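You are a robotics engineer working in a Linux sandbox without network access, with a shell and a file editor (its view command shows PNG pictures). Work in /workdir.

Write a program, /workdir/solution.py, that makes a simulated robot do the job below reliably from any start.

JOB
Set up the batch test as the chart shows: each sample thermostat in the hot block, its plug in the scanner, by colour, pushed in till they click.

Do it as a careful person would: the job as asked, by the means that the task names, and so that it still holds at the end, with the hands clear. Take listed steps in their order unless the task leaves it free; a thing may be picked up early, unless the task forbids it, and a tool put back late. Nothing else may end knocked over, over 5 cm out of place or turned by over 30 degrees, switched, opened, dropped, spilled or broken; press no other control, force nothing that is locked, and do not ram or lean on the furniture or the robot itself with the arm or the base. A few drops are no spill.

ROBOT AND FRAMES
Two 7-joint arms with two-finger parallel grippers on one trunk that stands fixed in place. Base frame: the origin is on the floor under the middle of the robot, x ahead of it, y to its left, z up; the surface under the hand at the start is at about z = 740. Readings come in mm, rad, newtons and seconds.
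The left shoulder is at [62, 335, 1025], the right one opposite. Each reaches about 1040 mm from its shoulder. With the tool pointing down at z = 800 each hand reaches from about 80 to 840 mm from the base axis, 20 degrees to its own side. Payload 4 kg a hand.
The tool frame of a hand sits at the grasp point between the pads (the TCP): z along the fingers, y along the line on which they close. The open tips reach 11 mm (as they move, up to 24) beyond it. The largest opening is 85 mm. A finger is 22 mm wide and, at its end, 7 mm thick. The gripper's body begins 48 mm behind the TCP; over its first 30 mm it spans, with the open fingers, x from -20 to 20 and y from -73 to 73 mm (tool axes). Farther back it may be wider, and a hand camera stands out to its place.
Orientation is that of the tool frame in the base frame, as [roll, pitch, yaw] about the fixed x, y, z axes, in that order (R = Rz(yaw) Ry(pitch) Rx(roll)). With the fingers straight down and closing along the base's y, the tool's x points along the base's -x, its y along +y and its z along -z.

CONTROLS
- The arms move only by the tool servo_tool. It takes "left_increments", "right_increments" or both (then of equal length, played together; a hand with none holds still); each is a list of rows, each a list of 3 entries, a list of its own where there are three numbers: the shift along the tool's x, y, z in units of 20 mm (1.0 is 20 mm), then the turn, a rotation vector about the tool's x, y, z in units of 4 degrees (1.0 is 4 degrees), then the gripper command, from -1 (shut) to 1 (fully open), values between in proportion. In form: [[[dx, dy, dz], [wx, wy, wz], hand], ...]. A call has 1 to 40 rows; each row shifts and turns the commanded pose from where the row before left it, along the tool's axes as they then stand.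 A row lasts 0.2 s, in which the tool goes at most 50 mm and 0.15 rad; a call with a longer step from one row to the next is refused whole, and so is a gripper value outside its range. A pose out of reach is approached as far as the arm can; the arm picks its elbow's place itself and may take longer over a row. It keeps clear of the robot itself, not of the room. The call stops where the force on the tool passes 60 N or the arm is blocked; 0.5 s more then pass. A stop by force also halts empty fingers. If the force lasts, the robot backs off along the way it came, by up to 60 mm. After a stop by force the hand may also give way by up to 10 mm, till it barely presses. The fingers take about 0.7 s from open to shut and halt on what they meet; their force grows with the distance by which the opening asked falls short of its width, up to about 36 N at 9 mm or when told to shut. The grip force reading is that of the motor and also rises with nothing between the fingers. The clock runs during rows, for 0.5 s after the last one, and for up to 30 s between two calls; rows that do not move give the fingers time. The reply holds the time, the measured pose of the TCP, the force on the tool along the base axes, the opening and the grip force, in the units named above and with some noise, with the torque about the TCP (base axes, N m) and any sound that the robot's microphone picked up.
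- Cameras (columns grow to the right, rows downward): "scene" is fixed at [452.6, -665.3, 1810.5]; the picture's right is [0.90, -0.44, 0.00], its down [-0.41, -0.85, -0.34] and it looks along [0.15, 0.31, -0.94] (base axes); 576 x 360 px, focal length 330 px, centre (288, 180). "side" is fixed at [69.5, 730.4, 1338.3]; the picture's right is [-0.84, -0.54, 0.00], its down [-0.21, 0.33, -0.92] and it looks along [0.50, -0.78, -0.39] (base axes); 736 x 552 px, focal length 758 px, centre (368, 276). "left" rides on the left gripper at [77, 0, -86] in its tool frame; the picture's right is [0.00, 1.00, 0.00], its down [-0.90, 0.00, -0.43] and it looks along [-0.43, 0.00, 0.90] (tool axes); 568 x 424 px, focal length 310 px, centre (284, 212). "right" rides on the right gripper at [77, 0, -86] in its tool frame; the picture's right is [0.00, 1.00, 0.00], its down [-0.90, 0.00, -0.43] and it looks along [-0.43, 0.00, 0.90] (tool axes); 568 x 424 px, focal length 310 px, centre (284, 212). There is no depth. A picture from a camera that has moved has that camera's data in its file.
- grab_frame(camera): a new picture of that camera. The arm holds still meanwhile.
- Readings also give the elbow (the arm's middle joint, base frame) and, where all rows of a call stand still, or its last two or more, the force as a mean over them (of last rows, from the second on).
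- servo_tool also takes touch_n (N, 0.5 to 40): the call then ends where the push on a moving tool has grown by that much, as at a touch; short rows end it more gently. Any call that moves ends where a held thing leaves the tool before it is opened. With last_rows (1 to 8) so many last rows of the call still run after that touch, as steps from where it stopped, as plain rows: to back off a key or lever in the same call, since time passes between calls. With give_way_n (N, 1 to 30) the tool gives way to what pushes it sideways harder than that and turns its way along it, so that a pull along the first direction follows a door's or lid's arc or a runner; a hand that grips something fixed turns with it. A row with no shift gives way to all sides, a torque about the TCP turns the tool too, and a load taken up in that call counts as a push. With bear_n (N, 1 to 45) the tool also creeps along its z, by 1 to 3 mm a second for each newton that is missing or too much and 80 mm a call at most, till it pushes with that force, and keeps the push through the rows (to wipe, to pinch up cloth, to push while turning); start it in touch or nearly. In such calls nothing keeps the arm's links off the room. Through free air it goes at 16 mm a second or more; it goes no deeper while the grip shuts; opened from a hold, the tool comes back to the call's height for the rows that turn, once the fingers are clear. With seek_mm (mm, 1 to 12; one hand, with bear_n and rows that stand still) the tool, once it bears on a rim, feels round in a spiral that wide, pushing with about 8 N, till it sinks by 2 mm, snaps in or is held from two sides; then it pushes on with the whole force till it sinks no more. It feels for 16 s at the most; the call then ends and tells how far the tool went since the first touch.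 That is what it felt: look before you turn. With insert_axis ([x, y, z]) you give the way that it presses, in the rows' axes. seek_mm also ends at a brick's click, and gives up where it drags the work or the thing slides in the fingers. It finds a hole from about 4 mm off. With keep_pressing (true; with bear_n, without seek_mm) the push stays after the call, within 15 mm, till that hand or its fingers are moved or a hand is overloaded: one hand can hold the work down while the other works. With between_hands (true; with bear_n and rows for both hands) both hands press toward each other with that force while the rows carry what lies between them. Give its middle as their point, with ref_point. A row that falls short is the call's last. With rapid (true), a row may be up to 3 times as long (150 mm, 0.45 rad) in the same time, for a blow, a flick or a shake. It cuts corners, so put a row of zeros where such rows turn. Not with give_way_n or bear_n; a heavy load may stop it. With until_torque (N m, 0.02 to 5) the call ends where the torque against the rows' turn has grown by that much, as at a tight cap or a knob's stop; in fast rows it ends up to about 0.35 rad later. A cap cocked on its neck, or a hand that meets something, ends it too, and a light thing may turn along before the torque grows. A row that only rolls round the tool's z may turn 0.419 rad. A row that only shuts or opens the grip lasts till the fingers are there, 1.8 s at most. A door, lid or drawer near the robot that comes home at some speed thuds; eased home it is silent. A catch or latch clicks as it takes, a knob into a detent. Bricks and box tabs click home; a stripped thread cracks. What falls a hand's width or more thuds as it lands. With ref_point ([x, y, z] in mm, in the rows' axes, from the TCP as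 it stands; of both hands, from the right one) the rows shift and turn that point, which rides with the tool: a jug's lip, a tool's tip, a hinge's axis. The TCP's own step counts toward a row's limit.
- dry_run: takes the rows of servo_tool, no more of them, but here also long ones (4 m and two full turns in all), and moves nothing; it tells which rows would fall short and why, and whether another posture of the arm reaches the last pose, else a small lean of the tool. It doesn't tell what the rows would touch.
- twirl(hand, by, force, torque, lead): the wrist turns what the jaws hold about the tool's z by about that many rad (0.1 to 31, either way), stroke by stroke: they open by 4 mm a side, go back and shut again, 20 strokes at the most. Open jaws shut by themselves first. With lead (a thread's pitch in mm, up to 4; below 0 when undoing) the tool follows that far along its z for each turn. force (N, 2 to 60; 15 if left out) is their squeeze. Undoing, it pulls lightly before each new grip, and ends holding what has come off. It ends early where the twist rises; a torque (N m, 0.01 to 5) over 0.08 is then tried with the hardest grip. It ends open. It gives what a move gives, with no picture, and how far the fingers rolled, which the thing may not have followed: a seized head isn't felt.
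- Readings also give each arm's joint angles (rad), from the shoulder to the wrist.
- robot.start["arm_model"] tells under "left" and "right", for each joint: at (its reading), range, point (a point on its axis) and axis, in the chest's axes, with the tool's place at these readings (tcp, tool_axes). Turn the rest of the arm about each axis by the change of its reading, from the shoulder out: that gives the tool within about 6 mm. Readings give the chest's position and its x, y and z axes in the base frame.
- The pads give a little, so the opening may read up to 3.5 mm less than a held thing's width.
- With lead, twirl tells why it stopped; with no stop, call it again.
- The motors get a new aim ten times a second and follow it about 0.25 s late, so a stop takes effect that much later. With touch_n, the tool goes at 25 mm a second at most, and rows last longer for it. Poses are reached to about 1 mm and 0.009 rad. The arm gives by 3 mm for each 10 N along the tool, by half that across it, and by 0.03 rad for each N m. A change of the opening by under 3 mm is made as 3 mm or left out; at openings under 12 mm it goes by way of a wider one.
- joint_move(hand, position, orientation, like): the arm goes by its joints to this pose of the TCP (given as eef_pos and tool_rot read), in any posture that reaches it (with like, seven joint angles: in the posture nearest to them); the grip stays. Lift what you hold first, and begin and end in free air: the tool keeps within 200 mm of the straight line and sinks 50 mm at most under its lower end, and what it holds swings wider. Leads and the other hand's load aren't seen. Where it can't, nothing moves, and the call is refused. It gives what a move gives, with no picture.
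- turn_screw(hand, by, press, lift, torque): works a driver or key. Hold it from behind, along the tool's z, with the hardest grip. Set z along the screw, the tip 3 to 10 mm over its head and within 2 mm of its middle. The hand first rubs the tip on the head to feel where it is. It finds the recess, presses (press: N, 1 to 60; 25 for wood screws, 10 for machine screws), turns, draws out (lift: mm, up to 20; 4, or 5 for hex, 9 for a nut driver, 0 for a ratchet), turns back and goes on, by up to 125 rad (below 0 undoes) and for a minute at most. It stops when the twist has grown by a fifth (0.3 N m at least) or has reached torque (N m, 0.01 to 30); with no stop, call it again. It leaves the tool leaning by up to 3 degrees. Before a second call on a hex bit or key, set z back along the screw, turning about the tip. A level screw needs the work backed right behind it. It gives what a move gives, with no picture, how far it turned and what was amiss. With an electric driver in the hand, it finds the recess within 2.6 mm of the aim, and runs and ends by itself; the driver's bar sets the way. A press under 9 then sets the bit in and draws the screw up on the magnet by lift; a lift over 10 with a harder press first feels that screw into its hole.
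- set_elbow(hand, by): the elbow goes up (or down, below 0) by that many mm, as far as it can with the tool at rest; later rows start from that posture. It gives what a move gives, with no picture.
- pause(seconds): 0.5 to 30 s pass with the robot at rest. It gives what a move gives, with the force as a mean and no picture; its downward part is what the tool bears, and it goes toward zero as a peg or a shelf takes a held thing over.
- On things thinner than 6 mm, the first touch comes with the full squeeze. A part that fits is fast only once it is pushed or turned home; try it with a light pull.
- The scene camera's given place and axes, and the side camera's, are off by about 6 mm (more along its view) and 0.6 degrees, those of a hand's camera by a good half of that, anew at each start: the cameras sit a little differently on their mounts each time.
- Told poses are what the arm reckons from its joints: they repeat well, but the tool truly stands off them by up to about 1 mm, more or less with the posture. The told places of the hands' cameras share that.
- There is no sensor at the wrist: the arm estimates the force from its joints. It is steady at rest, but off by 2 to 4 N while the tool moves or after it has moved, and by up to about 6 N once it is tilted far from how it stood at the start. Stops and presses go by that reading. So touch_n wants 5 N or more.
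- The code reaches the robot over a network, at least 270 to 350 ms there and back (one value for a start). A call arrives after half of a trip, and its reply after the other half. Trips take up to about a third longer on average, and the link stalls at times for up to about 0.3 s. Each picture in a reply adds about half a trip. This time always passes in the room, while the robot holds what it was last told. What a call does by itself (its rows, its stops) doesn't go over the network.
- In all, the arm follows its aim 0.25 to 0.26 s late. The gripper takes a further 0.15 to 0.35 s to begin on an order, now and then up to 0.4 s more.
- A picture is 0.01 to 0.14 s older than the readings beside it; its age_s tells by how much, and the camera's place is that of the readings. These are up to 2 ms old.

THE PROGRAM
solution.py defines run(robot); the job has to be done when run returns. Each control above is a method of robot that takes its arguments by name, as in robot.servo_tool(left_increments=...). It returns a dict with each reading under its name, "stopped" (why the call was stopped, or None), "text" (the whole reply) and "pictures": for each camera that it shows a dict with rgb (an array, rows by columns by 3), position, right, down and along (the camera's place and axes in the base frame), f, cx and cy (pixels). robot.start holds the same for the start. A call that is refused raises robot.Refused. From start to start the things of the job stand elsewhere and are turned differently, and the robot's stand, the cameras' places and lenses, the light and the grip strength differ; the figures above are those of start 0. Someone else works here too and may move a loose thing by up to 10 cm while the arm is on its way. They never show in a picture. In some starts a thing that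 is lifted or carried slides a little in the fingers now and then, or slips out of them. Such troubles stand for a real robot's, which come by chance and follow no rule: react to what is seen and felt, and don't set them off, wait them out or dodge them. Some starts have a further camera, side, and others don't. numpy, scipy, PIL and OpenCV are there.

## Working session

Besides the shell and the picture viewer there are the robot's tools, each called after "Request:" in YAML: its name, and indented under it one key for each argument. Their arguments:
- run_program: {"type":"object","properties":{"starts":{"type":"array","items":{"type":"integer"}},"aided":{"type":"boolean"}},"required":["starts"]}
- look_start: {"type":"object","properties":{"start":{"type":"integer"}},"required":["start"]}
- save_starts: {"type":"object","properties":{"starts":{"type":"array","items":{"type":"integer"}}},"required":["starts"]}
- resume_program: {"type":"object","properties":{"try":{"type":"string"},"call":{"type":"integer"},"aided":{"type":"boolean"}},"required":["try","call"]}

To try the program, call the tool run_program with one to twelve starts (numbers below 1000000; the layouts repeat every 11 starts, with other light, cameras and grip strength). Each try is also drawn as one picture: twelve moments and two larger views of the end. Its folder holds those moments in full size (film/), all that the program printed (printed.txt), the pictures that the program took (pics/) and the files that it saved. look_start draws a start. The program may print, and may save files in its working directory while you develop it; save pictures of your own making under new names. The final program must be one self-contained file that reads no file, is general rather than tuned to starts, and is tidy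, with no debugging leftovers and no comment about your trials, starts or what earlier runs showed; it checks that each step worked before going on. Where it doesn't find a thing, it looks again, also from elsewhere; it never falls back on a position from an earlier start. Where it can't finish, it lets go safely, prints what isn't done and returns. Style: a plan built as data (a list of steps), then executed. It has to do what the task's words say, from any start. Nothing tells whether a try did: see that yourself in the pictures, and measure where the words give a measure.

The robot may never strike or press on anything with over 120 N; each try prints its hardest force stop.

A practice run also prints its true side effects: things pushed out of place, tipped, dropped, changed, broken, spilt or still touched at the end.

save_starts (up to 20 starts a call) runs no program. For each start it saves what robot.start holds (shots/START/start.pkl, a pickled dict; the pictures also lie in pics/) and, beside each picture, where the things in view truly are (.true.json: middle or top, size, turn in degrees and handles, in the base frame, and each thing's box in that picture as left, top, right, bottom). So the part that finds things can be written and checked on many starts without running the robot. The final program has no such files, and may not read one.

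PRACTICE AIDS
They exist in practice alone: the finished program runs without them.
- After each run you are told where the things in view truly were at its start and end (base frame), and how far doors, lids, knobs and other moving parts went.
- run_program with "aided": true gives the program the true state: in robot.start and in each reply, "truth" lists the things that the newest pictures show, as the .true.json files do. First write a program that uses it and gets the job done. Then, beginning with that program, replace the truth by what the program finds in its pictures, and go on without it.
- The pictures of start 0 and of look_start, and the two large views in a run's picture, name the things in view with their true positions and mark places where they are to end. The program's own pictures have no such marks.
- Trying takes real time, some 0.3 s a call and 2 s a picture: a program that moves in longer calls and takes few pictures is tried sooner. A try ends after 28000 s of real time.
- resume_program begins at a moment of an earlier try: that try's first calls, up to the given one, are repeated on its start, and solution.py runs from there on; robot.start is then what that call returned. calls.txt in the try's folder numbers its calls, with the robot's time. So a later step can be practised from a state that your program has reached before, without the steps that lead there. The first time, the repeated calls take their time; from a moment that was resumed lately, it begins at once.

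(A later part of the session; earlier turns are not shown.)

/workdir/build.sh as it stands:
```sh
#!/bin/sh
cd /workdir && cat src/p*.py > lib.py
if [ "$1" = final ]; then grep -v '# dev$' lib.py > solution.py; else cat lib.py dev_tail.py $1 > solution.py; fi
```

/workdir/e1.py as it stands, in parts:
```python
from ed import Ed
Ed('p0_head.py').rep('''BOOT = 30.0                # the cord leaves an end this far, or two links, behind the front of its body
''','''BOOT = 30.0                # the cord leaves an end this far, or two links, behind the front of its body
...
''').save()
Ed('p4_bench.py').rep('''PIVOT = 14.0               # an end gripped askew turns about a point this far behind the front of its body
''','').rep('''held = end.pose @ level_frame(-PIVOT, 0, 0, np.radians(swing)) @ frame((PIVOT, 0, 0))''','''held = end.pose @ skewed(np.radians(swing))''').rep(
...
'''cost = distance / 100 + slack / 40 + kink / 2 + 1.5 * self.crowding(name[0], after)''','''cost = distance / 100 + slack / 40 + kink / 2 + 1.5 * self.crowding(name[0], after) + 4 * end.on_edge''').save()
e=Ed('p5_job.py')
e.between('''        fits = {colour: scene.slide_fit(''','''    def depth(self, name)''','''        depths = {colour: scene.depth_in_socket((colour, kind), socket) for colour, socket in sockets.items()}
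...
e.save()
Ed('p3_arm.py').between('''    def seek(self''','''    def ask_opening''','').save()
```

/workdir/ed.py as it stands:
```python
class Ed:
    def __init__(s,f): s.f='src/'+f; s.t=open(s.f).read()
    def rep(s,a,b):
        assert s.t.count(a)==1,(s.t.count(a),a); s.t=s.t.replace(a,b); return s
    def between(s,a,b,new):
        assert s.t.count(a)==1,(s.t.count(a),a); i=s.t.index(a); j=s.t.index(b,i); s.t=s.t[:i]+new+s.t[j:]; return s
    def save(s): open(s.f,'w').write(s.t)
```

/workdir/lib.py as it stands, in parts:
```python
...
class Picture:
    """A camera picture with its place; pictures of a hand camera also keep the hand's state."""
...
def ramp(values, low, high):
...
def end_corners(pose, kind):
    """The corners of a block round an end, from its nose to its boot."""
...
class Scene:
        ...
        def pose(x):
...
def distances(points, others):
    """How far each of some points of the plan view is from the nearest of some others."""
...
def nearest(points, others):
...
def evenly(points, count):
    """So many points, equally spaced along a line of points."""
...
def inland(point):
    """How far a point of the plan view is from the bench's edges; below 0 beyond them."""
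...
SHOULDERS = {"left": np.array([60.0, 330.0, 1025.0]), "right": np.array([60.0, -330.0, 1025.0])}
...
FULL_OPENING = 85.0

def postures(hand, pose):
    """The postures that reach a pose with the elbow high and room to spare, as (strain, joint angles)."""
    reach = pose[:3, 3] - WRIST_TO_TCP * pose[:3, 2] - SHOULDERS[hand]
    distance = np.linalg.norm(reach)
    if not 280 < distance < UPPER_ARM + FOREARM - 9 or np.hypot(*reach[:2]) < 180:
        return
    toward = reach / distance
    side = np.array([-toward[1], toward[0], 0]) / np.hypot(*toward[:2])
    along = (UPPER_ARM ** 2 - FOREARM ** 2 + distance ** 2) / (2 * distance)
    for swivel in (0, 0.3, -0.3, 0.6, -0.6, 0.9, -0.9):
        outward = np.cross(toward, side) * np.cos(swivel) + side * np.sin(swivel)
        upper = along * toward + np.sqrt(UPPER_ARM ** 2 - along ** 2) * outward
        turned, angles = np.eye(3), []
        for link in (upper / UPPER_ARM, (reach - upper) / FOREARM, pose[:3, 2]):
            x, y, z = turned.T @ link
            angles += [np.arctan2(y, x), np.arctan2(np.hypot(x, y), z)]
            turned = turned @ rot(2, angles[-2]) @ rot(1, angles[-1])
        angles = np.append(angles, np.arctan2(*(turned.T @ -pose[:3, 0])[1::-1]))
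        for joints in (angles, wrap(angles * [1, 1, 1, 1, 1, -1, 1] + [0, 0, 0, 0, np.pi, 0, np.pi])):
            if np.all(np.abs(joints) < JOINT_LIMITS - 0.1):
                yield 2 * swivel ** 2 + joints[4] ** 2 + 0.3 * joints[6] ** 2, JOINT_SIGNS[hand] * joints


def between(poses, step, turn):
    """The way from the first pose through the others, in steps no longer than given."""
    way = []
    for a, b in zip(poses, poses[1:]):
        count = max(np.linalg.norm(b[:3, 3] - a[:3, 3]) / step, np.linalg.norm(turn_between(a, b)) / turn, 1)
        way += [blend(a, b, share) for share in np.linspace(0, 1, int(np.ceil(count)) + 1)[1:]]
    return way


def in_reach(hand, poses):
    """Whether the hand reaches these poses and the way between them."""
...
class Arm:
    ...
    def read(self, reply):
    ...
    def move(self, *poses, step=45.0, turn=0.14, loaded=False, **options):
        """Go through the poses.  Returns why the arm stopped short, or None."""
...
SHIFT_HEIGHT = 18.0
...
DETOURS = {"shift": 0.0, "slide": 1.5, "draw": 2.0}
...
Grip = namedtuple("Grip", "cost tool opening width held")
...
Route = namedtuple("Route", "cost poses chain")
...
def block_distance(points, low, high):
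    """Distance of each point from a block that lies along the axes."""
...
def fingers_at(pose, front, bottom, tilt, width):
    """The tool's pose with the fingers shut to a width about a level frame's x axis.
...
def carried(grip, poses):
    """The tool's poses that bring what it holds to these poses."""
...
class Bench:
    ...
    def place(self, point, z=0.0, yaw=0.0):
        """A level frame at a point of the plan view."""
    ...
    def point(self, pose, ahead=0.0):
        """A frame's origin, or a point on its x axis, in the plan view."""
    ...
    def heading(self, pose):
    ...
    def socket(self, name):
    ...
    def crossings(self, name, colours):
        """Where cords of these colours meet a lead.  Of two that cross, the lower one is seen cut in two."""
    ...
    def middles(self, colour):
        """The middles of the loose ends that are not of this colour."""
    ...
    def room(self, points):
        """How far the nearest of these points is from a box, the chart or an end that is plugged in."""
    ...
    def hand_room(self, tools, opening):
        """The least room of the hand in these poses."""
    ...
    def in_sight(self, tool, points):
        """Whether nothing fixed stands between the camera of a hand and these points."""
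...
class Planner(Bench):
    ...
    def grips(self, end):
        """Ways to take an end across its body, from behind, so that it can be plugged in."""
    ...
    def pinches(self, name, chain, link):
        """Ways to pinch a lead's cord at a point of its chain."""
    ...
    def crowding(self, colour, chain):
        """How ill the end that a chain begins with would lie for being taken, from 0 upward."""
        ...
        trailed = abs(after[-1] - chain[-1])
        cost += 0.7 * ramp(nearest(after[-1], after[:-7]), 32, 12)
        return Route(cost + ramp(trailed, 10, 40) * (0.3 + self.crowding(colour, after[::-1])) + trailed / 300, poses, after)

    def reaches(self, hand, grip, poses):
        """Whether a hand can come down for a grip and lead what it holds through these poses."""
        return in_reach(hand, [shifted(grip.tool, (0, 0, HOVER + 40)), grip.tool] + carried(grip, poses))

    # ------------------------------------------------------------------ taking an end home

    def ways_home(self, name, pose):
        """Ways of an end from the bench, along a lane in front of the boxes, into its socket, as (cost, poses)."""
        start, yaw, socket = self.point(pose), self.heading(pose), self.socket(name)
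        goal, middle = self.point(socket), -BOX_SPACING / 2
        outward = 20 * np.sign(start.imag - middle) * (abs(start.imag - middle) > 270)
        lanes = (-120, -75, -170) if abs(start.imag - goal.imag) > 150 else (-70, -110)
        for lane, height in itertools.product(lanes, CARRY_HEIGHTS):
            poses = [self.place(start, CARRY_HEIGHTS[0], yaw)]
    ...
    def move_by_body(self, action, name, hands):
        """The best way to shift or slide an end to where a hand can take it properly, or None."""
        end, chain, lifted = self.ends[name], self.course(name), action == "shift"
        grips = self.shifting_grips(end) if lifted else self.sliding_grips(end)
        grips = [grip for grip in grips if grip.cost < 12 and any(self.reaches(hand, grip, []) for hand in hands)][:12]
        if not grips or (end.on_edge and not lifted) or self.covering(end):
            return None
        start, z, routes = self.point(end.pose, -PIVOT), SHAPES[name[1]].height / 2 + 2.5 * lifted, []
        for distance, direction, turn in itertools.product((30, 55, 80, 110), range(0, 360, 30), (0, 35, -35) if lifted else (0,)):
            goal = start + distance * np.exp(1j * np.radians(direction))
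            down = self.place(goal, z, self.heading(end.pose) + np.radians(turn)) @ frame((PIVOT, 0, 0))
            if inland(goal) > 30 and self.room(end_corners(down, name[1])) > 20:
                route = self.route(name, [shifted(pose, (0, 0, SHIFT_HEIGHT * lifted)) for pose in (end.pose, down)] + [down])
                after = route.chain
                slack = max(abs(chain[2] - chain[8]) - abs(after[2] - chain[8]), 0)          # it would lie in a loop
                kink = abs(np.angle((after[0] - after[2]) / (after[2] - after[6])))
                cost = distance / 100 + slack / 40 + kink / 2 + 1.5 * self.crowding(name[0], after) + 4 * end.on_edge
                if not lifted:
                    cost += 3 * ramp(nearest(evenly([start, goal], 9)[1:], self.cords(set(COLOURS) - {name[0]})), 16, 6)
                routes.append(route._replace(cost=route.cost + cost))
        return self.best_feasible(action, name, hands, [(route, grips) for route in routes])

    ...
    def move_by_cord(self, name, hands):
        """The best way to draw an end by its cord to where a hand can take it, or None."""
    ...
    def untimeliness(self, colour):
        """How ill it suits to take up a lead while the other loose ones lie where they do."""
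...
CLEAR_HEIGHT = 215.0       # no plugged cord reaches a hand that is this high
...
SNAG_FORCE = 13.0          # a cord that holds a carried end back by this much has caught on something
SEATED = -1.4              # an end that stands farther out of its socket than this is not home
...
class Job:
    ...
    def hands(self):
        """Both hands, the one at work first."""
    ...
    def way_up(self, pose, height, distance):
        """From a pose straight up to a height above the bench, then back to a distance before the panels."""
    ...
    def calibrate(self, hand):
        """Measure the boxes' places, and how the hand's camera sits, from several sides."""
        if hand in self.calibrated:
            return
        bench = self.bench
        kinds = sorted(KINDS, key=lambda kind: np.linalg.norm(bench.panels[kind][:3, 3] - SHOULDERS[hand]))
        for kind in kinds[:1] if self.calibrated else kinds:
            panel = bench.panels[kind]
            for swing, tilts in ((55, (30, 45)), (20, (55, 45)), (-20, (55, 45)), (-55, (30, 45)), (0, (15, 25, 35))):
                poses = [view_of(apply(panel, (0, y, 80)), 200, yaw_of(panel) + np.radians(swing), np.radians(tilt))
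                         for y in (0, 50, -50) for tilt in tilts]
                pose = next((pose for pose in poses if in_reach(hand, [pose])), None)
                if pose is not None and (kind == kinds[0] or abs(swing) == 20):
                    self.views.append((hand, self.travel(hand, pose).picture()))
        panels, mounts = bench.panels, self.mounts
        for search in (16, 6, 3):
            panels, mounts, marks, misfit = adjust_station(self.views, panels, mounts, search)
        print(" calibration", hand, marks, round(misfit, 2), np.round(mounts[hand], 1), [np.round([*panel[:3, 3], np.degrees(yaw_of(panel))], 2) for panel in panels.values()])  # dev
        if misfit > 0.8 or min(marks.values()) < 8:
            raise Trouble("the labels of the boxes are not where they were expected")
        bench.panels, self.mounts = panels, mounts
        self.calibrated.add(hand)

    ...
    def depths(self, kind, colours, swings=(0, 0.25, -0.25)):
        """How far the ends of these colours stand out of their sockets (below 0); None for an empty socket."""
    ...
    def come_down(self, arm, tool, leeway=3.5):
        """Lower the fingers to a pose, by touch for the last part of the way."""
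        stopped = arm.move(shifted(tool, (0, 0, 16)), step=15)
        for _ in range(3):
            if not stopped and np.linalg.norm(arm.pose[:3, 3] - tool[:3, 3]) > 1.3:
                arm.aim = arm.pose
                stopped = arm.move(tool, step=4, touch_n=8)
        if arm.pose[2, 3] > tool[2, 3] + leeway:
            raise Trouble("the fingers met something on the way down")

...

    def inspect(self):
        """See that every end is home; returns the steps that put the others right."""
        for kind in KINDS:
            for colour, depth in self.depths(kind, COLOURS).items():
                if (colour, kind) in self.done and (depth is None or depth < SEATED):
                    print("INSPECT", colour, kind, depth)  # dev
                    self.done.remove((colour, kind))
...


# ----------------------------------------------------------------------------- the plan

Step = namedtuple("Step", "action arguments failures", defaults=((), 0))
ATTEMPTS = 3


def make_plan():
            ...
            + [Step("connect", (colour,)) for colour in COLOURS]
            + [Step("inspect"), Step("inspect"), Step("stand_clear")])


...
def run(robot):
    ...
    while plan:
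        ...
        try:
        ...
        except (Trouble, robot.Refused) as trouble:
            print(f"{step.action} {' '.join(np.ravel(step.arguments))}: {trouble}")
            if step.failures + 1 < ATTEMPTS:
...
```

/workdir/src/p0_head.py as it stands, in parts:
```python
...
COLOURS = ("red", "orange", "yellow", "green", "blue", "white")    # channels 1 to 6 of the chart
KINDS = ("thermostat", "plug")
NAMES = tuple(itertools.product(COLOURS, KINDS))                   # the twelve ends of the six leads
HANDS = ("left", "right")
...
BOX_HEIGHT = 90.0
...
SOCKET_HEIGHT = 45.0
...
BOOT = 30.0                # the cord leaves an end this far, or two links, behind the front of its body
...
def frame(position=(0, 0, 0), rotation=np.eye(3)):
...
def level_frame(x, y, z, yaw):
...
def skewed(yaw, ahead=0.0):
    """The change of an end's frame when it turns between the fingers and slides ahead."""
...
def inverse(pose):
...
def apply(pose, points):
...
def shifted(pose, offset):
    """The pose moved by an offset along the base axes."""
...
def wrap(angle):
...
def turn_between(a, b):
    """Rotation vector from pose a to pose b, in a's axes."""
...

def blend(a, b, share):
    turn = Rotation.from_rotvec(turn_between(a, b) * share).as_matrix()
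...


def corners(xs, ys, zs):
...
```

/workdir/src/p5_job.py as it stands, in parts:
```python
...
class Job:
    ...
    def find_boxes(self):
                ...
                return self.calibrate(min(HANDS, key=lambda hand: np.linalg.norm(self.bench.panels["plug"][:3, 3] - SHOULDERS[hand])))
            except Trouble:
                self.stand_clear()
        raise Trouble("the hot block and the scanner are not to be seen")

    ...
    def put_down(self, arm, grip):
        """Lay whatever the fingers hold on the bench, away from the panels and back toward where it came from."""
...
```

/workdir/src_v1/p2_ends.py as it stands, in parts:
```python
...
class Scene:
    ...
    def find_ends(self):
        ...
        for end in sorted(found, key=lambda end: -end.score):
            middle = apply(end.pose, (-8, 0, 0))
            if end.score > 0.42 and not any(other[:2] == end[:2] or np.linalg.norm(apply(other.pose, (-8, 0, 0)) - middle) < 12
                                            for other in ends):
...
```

```bash
cd /workdir && sed -n '/^def nearest/,$p' src/p2_ends.py
```

```text
def nearest(points, others):
    return distances(points, others).min(initial=999)


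def length_of(points):
    return np.abs(np.diff(points)).sum()


def evenly(points, count):
    """So many points, equally spaced along a line of points."""
    along = np.concatenate([[0], np.cumsum(np.abs(np.diff(points)))])
    return np.interp(np.linspace(0, along[-1], count), along, points)


def bending(points):
    links = np.diff(evenly(points, 2 * LINKS))
    return np.sum(np.angle(links[1:] * links[:-1].conj()) ** 2)


def cheapest_ways(cost, origin):
    """What it costs to get to each cell from a point, and a function that gives the way to a point."""
    a, b, length = NEIGHBOURS
    graph = sparse.csr_matrix(((cost[a] + cost[b]) * length / 2, (a, b)), shape=(cost.size, cost.size))
    totals, previous = dijkstra(graph, directed=False, indices=cell_at(origin), return_predecessors=True)

    def way_to(point):
        way = [cell_at(point)]
        while previous[way[-1]] >= 0:
            way.append(previous[way[-1]])
        return PLAN_VIEW.flat[way[::-1]]

    return totals, way_to


def follow_cord(cells, colour, start, goal, fronts):
    """The points along a cord from a start to a goal; with no goal, to where the cord is lost to sight.

    Where it meets itself, the way is taken that bends least, reckoned from the fronts of its ends."""
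    def farthest(points, origin):
        return points[np.abs(points - origin).argmax()]

    pieces = ndimage.label(cells == COLOURS.index(colour), np.ones((3, 3)))[0].ravel()
    own = (pieces > 0) & (np.bincount(pieces)[pieces] > 8)
    cost = np.select([own, cells.ravel() == BARE], [0.15, 30.0], 4.0)
    totals, way_to = cheapest_ways(cost, start)
    joined = PLAN_VIEW.ravel()[own & (totals < 700)]
    joined = np.append(joined[distances(joined, [start] if goal is None else [start, goal]) > 30], start)
    direct = way_to(farthest(joined, start) if goal is None else goal)
    aside = distances(joined, direct)
    if length_of(direct) > 0.72 * LINK * LINKS or np.sum(aside > 12) < 12 or (goal is None and inland(direct[-1]) < 10):
        return direct
    # That was a short cut where the cord crosses or touches itself: go out to the far bend and back by the other strand.
    out = direct if goal is None else way_to(joined[aside.argmax()])
    cost[cell_at(joined[(distances(joined, out[:-5]) < 4) & ((aside > 5) | (goal is None))])] = 3.0
    back = cheapest_ways(cost, out[-1])[1](farthest(joined[aside > 5], out[-1]) if goal is None else goal)
    way = evenly(np.append(out, back), 240)
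    crossings = np.argwhere(np.triu(np.abs(np.subtract.outer(way, way)) < 9, 30))
    ways = [way] + [np.concatenate([way[:i], way[i:j][::-1], way[j:]]) for i, j in crossings]
    return min(ways, key=lambda way: bending(np.concatenate([fronts[:1], way, fronts[1:]])))


def off_boxes(point):
    """The nearest point of the plan view that is not under the boxes."""
    left, right = BOXES["thermostat"].half_width, -BOX_SPACING - BOXES["plug"].half_width
    if point.real < 0 or not right < point.imag < left:
        return point
    return point + min(-point.real, 1j * (left - point.imag), 1j * (right - point.imag), key=abs)


def inland(point):
    """How far a point of the plan view is from the bench's edges; below 0 beyond them."""
    return np.minimum(np.real(point) - BENCH_FRONT, np.imag(point) - BENCH_RIGHT)


def drag(chain, way, anchored):
    """The shapes that a chain takes on the bench while its first point is led along a way.

    Its last point is heavy: it follows only once the chain is taut, and never if it is anchored."""
    def led(points, first):
        shape = [complex(first)]
        for follower in points[1:]:
            pull = shape[-1] - follower
            shape.append(off_boxes(shape[-1] - pull * link / abs(pull)) if abs(pull) > link else follower)
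        return shape

    link, shapes = max(LINK, np.median(np.abs(np.diff(chain)))), [[complex(point) for point in chain]]
    for point in way:
        shape, tail = shapes[-1], shapes[-1][-1]
        for _ in range(4):
            shape = led(led(shape[::-1], tail)[::-1], point)
        shapes.append(shape[:-1] + [tail] if anchored or abs(shape[-1] - tail) < 7 else shape)
    return np.array(shapes)
```

```bash
cd /workdir && python -c "import black" 2>&1 | tail -1; python -c "import pyflakes" 2>&1 | tail -1; awk '!/# dev$/ && length>120 {print substr(FILENAME,5,2)":"FNR":"$0}' src/p*.py
```

```text
ModuleNotFoundError: No module named 'black'
ModuleNotFoundError: No module named 'pyflakes'
p2:94:        """Whether all these points are in plain view, inside a margin of pixels and no farther from the camera than reach."""
p2:138:        changes = [np.eye(4)] + [skewed(np.radians(yaw), x) for x in np.arange(-12, 12, 0.5) for yaw in range(-12, 13, 2)]
p2:148:        tries = (tries[:, None] @ np.array([frame((12 + x, y, 0)) for x in reach for y in (-2, 0, 2)])).reshape(-1, 4, 4)
p2:200:        spots = [tuple(np.round(spot).astype(int)) for spot in ndimage.center_of_mass(peaks, labels, range(1, count + 1))]
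p2:213:                gaps = [np.linalg.norm(apply(other.pose, (-8, 0, 0)) - apply(end.pose, (-8, 0, 0))) for other in ends.values()]
p2:295:    # That was a short cut where the cord crosses or touches itself: go out to the far bend and back by the other strand.
p3:64:            self.pose = frame(reply[f"{hand}_eef_pos"], Rotation.from_euler("xyz", reply[f"{hand}_tool_rot"]).as_matrix())
p3:70:        return [[(a[:3, :3].T @ (b[:3, 3] - a[:3, 3]) / 20).tolist(), (np.degrees(turn_between(a, b)) / 4).tolist(), self.grip]
p3:84:            miss = np.linalg.norm(self.pose[:3, 3] - self.aim[:3, 3]) + 100 * np.linalg.norm(turn_between(self.pose, self.aim))
p4:141:            chain = np.concatenate([evenly([self.point(start), cord[0]], 3)[:2], cord, evenly([cord[-1], front], 3)[1:]])
p4:175:            least = min(least, block_distance(local, (0, -box.half_width, 0), (box.depth, box.half_width, BOX_HEIGHT)).min())
p4:180:                    least = min(least, block_distance(low, (-BOOT - 2, y - half, 35), (0, y + half, SOCKET_HEIGHT + 6)).min())
p4:210:                    heights = np.maximum(heights, SOCKET_HEIGHT - 0.4 * np.abs(cord - self.point(self.socket(other), -BOOT)))
p4:212:        return np.vstack([points for points, _ in parts]), np.concatenate([np.full(len(points), weight) for points, weight in parts])
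p4:247:        found = {crossing.colour for crossing in self.crossings(name, loose) if crossing.on_top and crossing.share < share}
p4:255:        swings = (0, 20, -20, 40, -40) if end.name[1] == "plug" else (0, 20, -20)      # a wide body would not turn square
p4:259:            for rise in (0.8, 4.0) if tilt <= 25 and not swing else (0.8,):        # the higher grip passes over cords on the bench
p4:270:            tool = fingers_at(end.pose @ level_frame(x, 0, 0, swing), -3, 0.8 - shape.height / 2, np.radians(tilt), shape.width)
p4:280:        """Ways to set the shut fingers on top of an end, or beside its top; that needs little room and allows any lean."""
p4:283:        for (tilt, aside), yaw, spin in itertools.product(((0, 0), (0, 9), (15, 0), (30, 0), (45, 0)), range(0, 360, 45), (0, 90, -90)):
p4:288:            options.append(Grip(tilt / 8 + aside / 12 + abs(spin) / 200 + abs(self.heading(tool)) / 4, tool, 0, 0, end.pose))
p4:331:        return Route(cost + ramp(trailed, 10, 40) * (0.3 + self.crowding(colour, after[::-1])) + trailed / 300, poses, after)
p4:401:        for distance, direction, turn in itertools.product((30, 55, 80, 110), range(0, 360, 30), (0, 35, -35) if lifted else (0,)):
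p4:405:                route = self.route(name, [shifted(pose, (0, 0, SHIFT_HEIGHT * lifted)) for pose in (end.pose, down)] + [down])
p4:421:            options += [(route._replace(cost=route.cost + self.crowding(name[0], route.chain) + grips[0].cost / 3), grips)] if grips else []
p4:434:            if abs(after[0] - chain[0]) > 35 and abs(goal - chain[-3]) < tether and inland(goal) > 50 and goal.imag < 440:
p4:435:                cost = len(way) / 25 + link / 20 + abs(np.angle(after[0] - after[2])) / 4 + 1.5 * self.crowding(colour, after)
p4:440:                turn = wrap(2 * (np.angle(after[link - 3] - goal) - self.heading(grip.held))) / 2      # along the trailing cord
p4:442:                poses = [shifted(grip.held, (0, 0, SHIFT_HEIGHT)), self.place(goal, SHIFT_HEIGHT, yaw), self.place(way[-2:][0], 3, yaw)]
p4:453:            poses = [self.place(point, z, yaw) for point, z in ((chain[link + 2], 50), (top, height), (goal, 18), (goal, 3))]
p4:454:            yield Route(self.crowding(name[0], after) + ramp(nearest(goal, self.middles(name[0])), 80, 30), poses, after)
p4:461:            strays = cord[distances(cord, evenly(chain[link - 4:link + 5], 60)) > 7]          # a loop would catch a finger
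p4:462:            if inland(chain[link]) > 15 and nearest(chain[link], cord) < 3 and np.sum(np.abs(strays - chain[link]) < 32) < 6:
p4:463:                grips = (grip for grip in self.pinches(name, chain, link) if any(self.reaches(hand, grip, []) for hand in hands))
p4:465:                    options += [(route, [grip]) for route in (self.hauls if hangs else self.pulls)(name, grip, link) if grip.cost < 8]
p4:481:                   key=lambda move: DETOURS[move.action] + 1.5 * tried.count(move.action) + move.route.cost + move.grip.cost / 3)
p4:490:        overhung = sum(ramp(nearest(middle, np.subtract.outer(sockets, (20, 45, 70))), 75, 25) for middle in self.middles(colour))
p5:64:        if np.linalg.norm(pose[:2, 3] - arm.aim[:2, 3]) > 60 or self.bench.hand_room(between(way, 20, 0.2), FULL_OPENING) < 5:
p5:90:            if not arm.move(self.way_up(arm.aim, CLEAR_HEIGHT, 0)[0], step=10, touch_n=8) and np.linalg.norm(arm.force) < 9:
p5:114:        pictures += [Picture(self.robot.grab_frame(camera=camera)["pictures"][camera]) for camera in cameras if camera not in HANDS]
p5:118:                return self.calibrate(min(HANDS, key=lambda hand: np.linalg.norm(self.bench.panels["plug"][:3, 3] - SHOULDERS[hand])))
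p5:153:        hands = hands or sorted(HANDS, key=lambda hand: np.linalg.norm(target - SHOULDERS[hand]) - 150 * (hand == self.working))
p5:156:            if in_reach(hand, [pose]) and self.bench.hand_room([pose], FULL_OPENING) > 15 and self.bench.in_sight(pose, target):
p5:171:        """Look for a loose end: from several sides where it was last seen and where its cord leads, then all over the bench."""
p5:222:        """Look closely at what a move is to grip.  Returns the move brought up to date, or None if it no longer fits."""
p5:226:        if bench.in_sight(hover, apply(grip.held, corners((-8, 8), (-8, 8), (2,))) if by_cord else end_corners(was.pose, name[1])):
p5:254:            move = self.bench.move_by_cord(name, self.hands()) if attempt == 4 else None      # the end will not show well
p5:263:                if np.linalg.norm(arm.aim[:3, 3] - hover[:3, 3]) > 20 or np.linalg.norm(turn_between(arm.aim, hover)) > 0.3:
p5:310:        """Take hold, see that the opening is between two limits, go along the move's route with at most a force, and let go."""
p5:366:        or till it goes no farther.  Returns how far the tool got past home (below 0: short of it), and the push there."""
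p5:408:            arm.move(*carried(grip, [self.bench.place(point, height, self.bench.heading(pose))]), step=15, touch_n=SNAG_FORCE)
p5:538:    step = min(leads, key=lambda step: job.bench.untimeliness(*step.arguments)) if len(leads) > 1 else (leads or plan)[0]
```

```bash
cd /workdir && cp -r src src_v8 && cat > e2.py <<'E'
from ed import Ed
R={
'p2_ends.py':{
94:'''        """Whether all these points are in plain view, inside a margin of pixels and within reach of the camera."""''',
138:'''        slips = itertools.product(np.radians(range(-12, 13, 2)), np.arange(-12, 12, 0.5))
        changes = [np.eye(4)] + [skewed(yaw, ahead) for yaw, ahead in slips]''',
148:'''        offsets = np.array([frame((12 + x, y, 0)) for x in reach for y in (-2, 0, 2)])
        tries = (tries[:, None] @ offsets).reshape(-1, 4, 4)''',
200:'''        centres = ndimage.center_of_mass(peaks, labels, range(1, count + 1))
        spots = [tuple(np.round(centre).astype(int)) for centre in centres]''',
213:'''                middle = apply(end.pose, (-8, 0, 0))
                gaps = [np.linalg.norm(apply(other.pose, (-8, 0, 0)) - middle) for other in ends.values()]''',
295:'''    # That was a short cut where the cord meets itself: go out to the far bend and back by the other strand.''',
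},
'p3_arm.py':{
64:'''            rotation = Rotation.from_euler("xyz", reply[f"{hand}_tool_rot"]).as_matrix()
            self.pose = frame(reply[f"{hand}_eef_pos"], rotation)''',
70:'''        return [[((inverse(a) @ b)[:3, 3] / 20).tolist(), (np.degrees(turn_between(a, b)) / 4).tolist(), self.grip]''',
84:'''            miss = distance_between(self.pose, self.aim) + 100 * angle_between(self.pose, self.aim)''',
},
'p4_bench.py':{
141:'''            head, tail = evenly([self.point(start), cord[0]], 3)[:2], evenly([cord[-1], front], 3)[1:]
            chain = np.concatenate([head, cord, tail])''',
175:'''            extent = (0, -box.half_width, 0), (box.depth, box.half_width, BOX_HEIGHT)
            least = min(least, block_distance(local, *extent).min())''',
180:'''                    extent = (-BOOT - 2, y - half, 35), (0, y + half, SOCKET_HEIGHT + 6)
                    least = min(least, block_distance(low, *extent).min())''',
210:'''                    away = np.abs(cord - self.point(self.socket(other), -BOOT))
                    heights = np.maximum(heights, SOCKET_HEIGHT - 0.4 * away)''',
212:'''        weights = np.concatenate([np.full(len(points), weight) for points, weight in parts])
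        return np.vstack([points for points, _ in parts]), weights''',
247:'''        found = {one.colour for one in self.crossings(name, loose) if one.on_top and one.share < share}''',
255:'''        swings = (0, 20, -20, 40, -40) if end.name[1] == "plug" else (0, 20, -20)      # a wide body turns less well''',
259:'''            for rise in (0.8, 4.0) if tilt <= 25 and not swing else (0.8,):        # the higher grip clears other cords''',
270:'''            side = end.pose @ level_frame(x, 0, 0, swing)
            tool = fingers_at(side, -3, 0.8 - shape.height / 2, np.radians(tilt), shape.width)''',
280:'''        """Ways to set the shut fingers on top of an end, or beside its top; that needs little room."""''',
283:'''        leans = (0, 0), (0, 9), (15, 0), (30, 0), (45, 0)
        for (tilt, aside), yaw, spin in itertools.product(leans, range(0, 360, 45), (0, 90, -90)):''',
288:'''            cost = tilt / 8 + aside / 12 + abs(spin) / 200 + abs(self.heading(tool)) / 4
            options.append(Grip(cost, tool, 0, 0, end.pose))''',
331:'''        cost += ramp(trailed, 10, 40) * (0.3 + self.crowding(colour, after[::-1])) + trailed / 300
        return Route(cost, poses, after)''',
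401:'''        turns = (0, 35, -35) if lifted else (0,)
        for distance, direction, turn in itertools.product((30, 55, 80, 110), range(0, 360, 30), turns):''',
405:'''                above = [shifted(pose, (0, 0, SHIFT_HEIGHT * lifted)) for pose in (end.pose, down)]
                route = self.route(name, above + [down])''',
421:'''            if grips:
                cost = route.cost + self.crowding(name[0], route.chain) + grips[0].cost / 3
                options.append((route._replace(cost=cost), grips))''',
434:'''            on_bench = inland(goal) > 50 and goal.imag < 440
            if on_bench and abs(after[0] - chain[0]) > 35 and abs(goal - chain[-3]) < tether:''',
435:'''                cost = len(way) / 25 + link / 20 + abs(np.angle(after[0] - after[2])) / 4
                cost += 1.5 * self.crowding(colour, after)''',
440:'''                turn = wrap(2 * (np.angle(after[link - 3] - goal) - self.heading(grip.held))) / 2    # along the cord''',
442:'''                poses = [shifted(grip.held, (0, 0, SHIFT_HEIGHT)), self.place(goal, SHIFT_HEIGHT, yaw),
                         self.place(way[-2:][0], 3, yaw)]''',
453:'''            stops = (chain[link + 2], 50), (top, height), (goal, 18), (goal, 3)''',
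454:'''            cost = self.crowding(name[0], after) + ramp(nearest(goal, self.middles(name[0])), 80, 30)
            yield Route(cost, [self.place(point, z, yaw) for point, z in stops], after)''',
461:'''            strays = cord[distances(cord, evenly(chain[link - 4:link + 5], 60)) > 7]
            looped = np.sum(np.abs(strays - chain[link]) < 32) > 5          # a loop would catch a finger''',
462:'''            if inland(chain[link]) > 15 and nearest(chain[link], cord) < 3 and not looped:''',
463:'''                grip = next((grip for grip in self.pinches(name, chain, link) if self.can_take(hands, grip)), None)''',
464:'''                if grip is not None and grip.cost < 8:''',
465:'''                    options += [(route, [grip]) for route in (self.hauls if hangs else self.pulls)(name, grip, link)]''',
481:'''                   key=lambda move: (DETOURS[move.action] + 1.5 * tried.count(move.action)
                                     + move.route.cost + move.grip.cost / 3))''',
490:'''        sag = np.subtract.outer(sockets, (20, 45, 70))         # where its cord will hang
        overhung = sum(ramp(nearest(middle, sag), 75, 25) for middle in self.middles(colour))''',
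},
'p5_job.py':{
64:'''        far = np.linalg.norm(pose[:2, 3] - arm.aim[:2, 3]) > 60
        if far or self.bench.hand_room(between(way, 20, 0.2), FULL_OPENING) < 5:''',
90:'''            stopped = arm.move(self.way_up(arm.aim, CLEAR_HEIGHT, 0)[0], step=10, touch_n=8)
            if not stopped and np.linalg.norm(arm.force) < 9:''',
114:'''        pictures += [Picture(self.robot.grab_frame(camera=camera)["pictures"][camera])
                     for camera in cameras if camera not in HANDS]''',
118:'''                self.calibrate(min(HANDS, key=lambda hand: from_shoulder(hand, self.bench.panels["plug"][:3, 3])))
                return''',
153:'''        hands = hands or sorted(HANDS, key=lambda hand: from_shoulder(hand, target) - 150 * (hand == self.working))''',
156:'''            if (in_reach(hand, [pose]) and self.bench.hand_room([pose], FULL_OPENING) > 15
                    and self.bench.in_sight(pose, target)):''',
171:'''        """Look for a loose end from several sides where it was last seen and where its cord leads, then all over."""''',
222:'''        """Look closely at what a move is to grip.  Returns the move brought up to date, or None if it does not fit."""''',
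226:'''        target = apply(grip.held, corners((-8, 8), (-8, 8), (2,))) if by_cord else end_corners(was.pose, name[1])
        if bench.in_sight(hover, target):''',
254:'''            move = self.bench.move_by_cord(name, self.hands()) if attempt == 4 else None    # the end shows too poorly''',
263:'''                if distance_between(arm.aim, hover) > 20 or angle_between(arm.aim, hover) > 0.3:''',
310:'''        """Take hold, see that the opening is between two limits, follow the route with at most a force, and let go."""''',
366:'''        or till it goes no farther.  Returns how far past home the tool got (below 0: short of it), and its push."""''',
408:'''            above = self.bench.place(point, height, self.bench.heading(pose))
            arm.move(*carried(grip, [above]), step=15, touch_n=SNAG_FORCE)''',
538:'''    step = (leads or plan)[0]
    if len(leads) > 1:
        step = min(leads, key=lambda lead: job.bench.untimeliness(*lead.arguments))''',
}}
for f,ch in R.items():
    L=open('src/'+f).read().split('\n')
    for n,new in ch.items(): L[n-1]=new
    open('src/'+f,'w').write('\n'.join(L))
Ed('p0_head.py').rep('''def blend(a, b, share):''','''def distance_between(a, b):
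    return np.linalg.norm(b[:3, 3] - a[:3, 3])


def angle_between(a, b):
    return np.linalg.norm(turn_between(a, b))


def blend(a, b, share):''').save()
Ed('p3_arm.py').rep('''max(np.linalg.norm(b[:3, 3] - a[:3, 3]) / step, np.linalg.norm(turn_between(a, b)) / turn, 1)''','''max(distance_between(a, b) / step, angle_between(a, b) / turn, 1)''').rep(
'''def postures(hand, pose):''','''def from_shoulder(hand, point):
    return np.linalg.norm(point - SHOULDERS[hand])


def postures(hand, pose):''').save()
Ed('p4_bench.py').rep('''    # ------------------------------------------------------------------ taking an end home
''','''    def can_take(self, hands, grip):
        return any(self.reaches(hand, grip, []) for hand in hands)

    # ------------------------------------------------------------------ taking an end home
''').rep('''if grip.cost < 12 and any(self.reaches(hand, grip, []) for hand in hands)][:12]''','''if grip.cost < 12 and self.can_take(hands, grip)][:12]''').save()
e=Ed('p5_job.py')
e.rep('''key=lambda kind: np.linalg.norm(bench.panels[kind][:3, 3] - SHOULDERS[hand]))''','''key=lambda kind: from_shoulder(hand, bench.panels[kind][:3, 3]))''')
e.rep('''np.linalg.norm(arm.pose[:3, 3] - tool[:3, 3]) > 1.3''','''distance_between(arm.pose, tool) > 1.3''')
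e.between('''    def inspect(self):''','''

# ----------------------------------------------------------------------------- the plan''','''    def inspect(self, rounds):
        """See that every end is home.  While rounds are left, returns the steps that put that right and look again."""
        for kind in KINDS:
            for colour, depth in self.depths(kind, COLOURS).items():
                name = colour, kind
                if name in self.done and (depth is None or depth < (SEATED if rounds > 1 else SEATED - 0.5)):
                    print("INSPECT", colour, kind, depth)  # dev
                    self.done.remove(name)
                    self.pushed_home.discard(name)
        repairs = [Step("plug_in", (name,)) for name in NAMES if name not in self.done]
        return repairs + [Step("inspect", (rounds - 1,))] if repairs and rounds else []
''')
e.rep('''[Step("inspect"), Step("inspect"), Step("stand_clear")]''','''[Step("inspect", (REPAIR_ROUNDS,)), Step("stand_clear")]''')
e.rep('''ATTEMPTS = 3
''','''ATTEMPTS = 3               # of a step that meets trouble
REPAIR_ROUNDS = 3
''')
e.rep('''print(f"{step.action} {' '.join(np.ravel(step.arguments))}: {trouble}")''','''print(" ".join([step.action, *map(str, np.ravel(step.arguments))]) + f": {trouble}")''')
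e.save()
E
python e2.py && ./build.sh && python -c "import lib" && awk '!/# dev$/ && length>120 {print substr(FILENAME,5,2)":"FNR":"$0}' src/p*.py; diff <(cat src_v8/p*.py) lib.py | grep '^[<>]' | grep -c . ; python - <<'E'
import ast,re
t=open('/workdir/lib.py').read(); t='\n'.join(l for l in t.split('\n') if not l.endswith('# dev'))
tree=ast.parse(t)
names=set()
for n in ast.walk(tree):
    if isinstance(n,(ast.FunctionDef,ast.ClassDef)): names.add(n.name)
    if isinstance(n,ast.Name) and isinstance(n.ctx,ast.Store): names.add(n.id)
    if isinstance(n,ast.Attribute) and isinstance(n.ctx,ast.Store): names.add(n.attr)
print([n for n in names if len(re.findall(r'\b'+n+r'\b',t))<2])
# unused locals
for f in ast.walk(tree):
    if isinstance(f,ast.FunctionDef):
        st={n.id for n in ast.walk(f) if isinstance(n,ast.Name) and isinstance(n.ctx,ast.Store)}|{a.arg for a in f.args.args}
        ld={n.id for n in ast.walk(f) if isinstance(n,ast.Name) and isinstance(n.ctx,ast.Load)}
        u=st-ld-{'_','self'}
        if u: print(f.name,u)
E
```

```text
184
[]
```

```bash
cd /workdir && python - <<'E'
from ed import Ed
Ed('p5_job.py').rep('''        except Trouble:
            point = self.put_down(arm, grip)''','''        except (Trouble, self.robot.Refused):
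            point = self.put_down(arm, grip)''').save()
E
./build.sh && python -c "import solution" && rm -rf src_v8 && cp -r src src_v8
```

```text
(no output)
```

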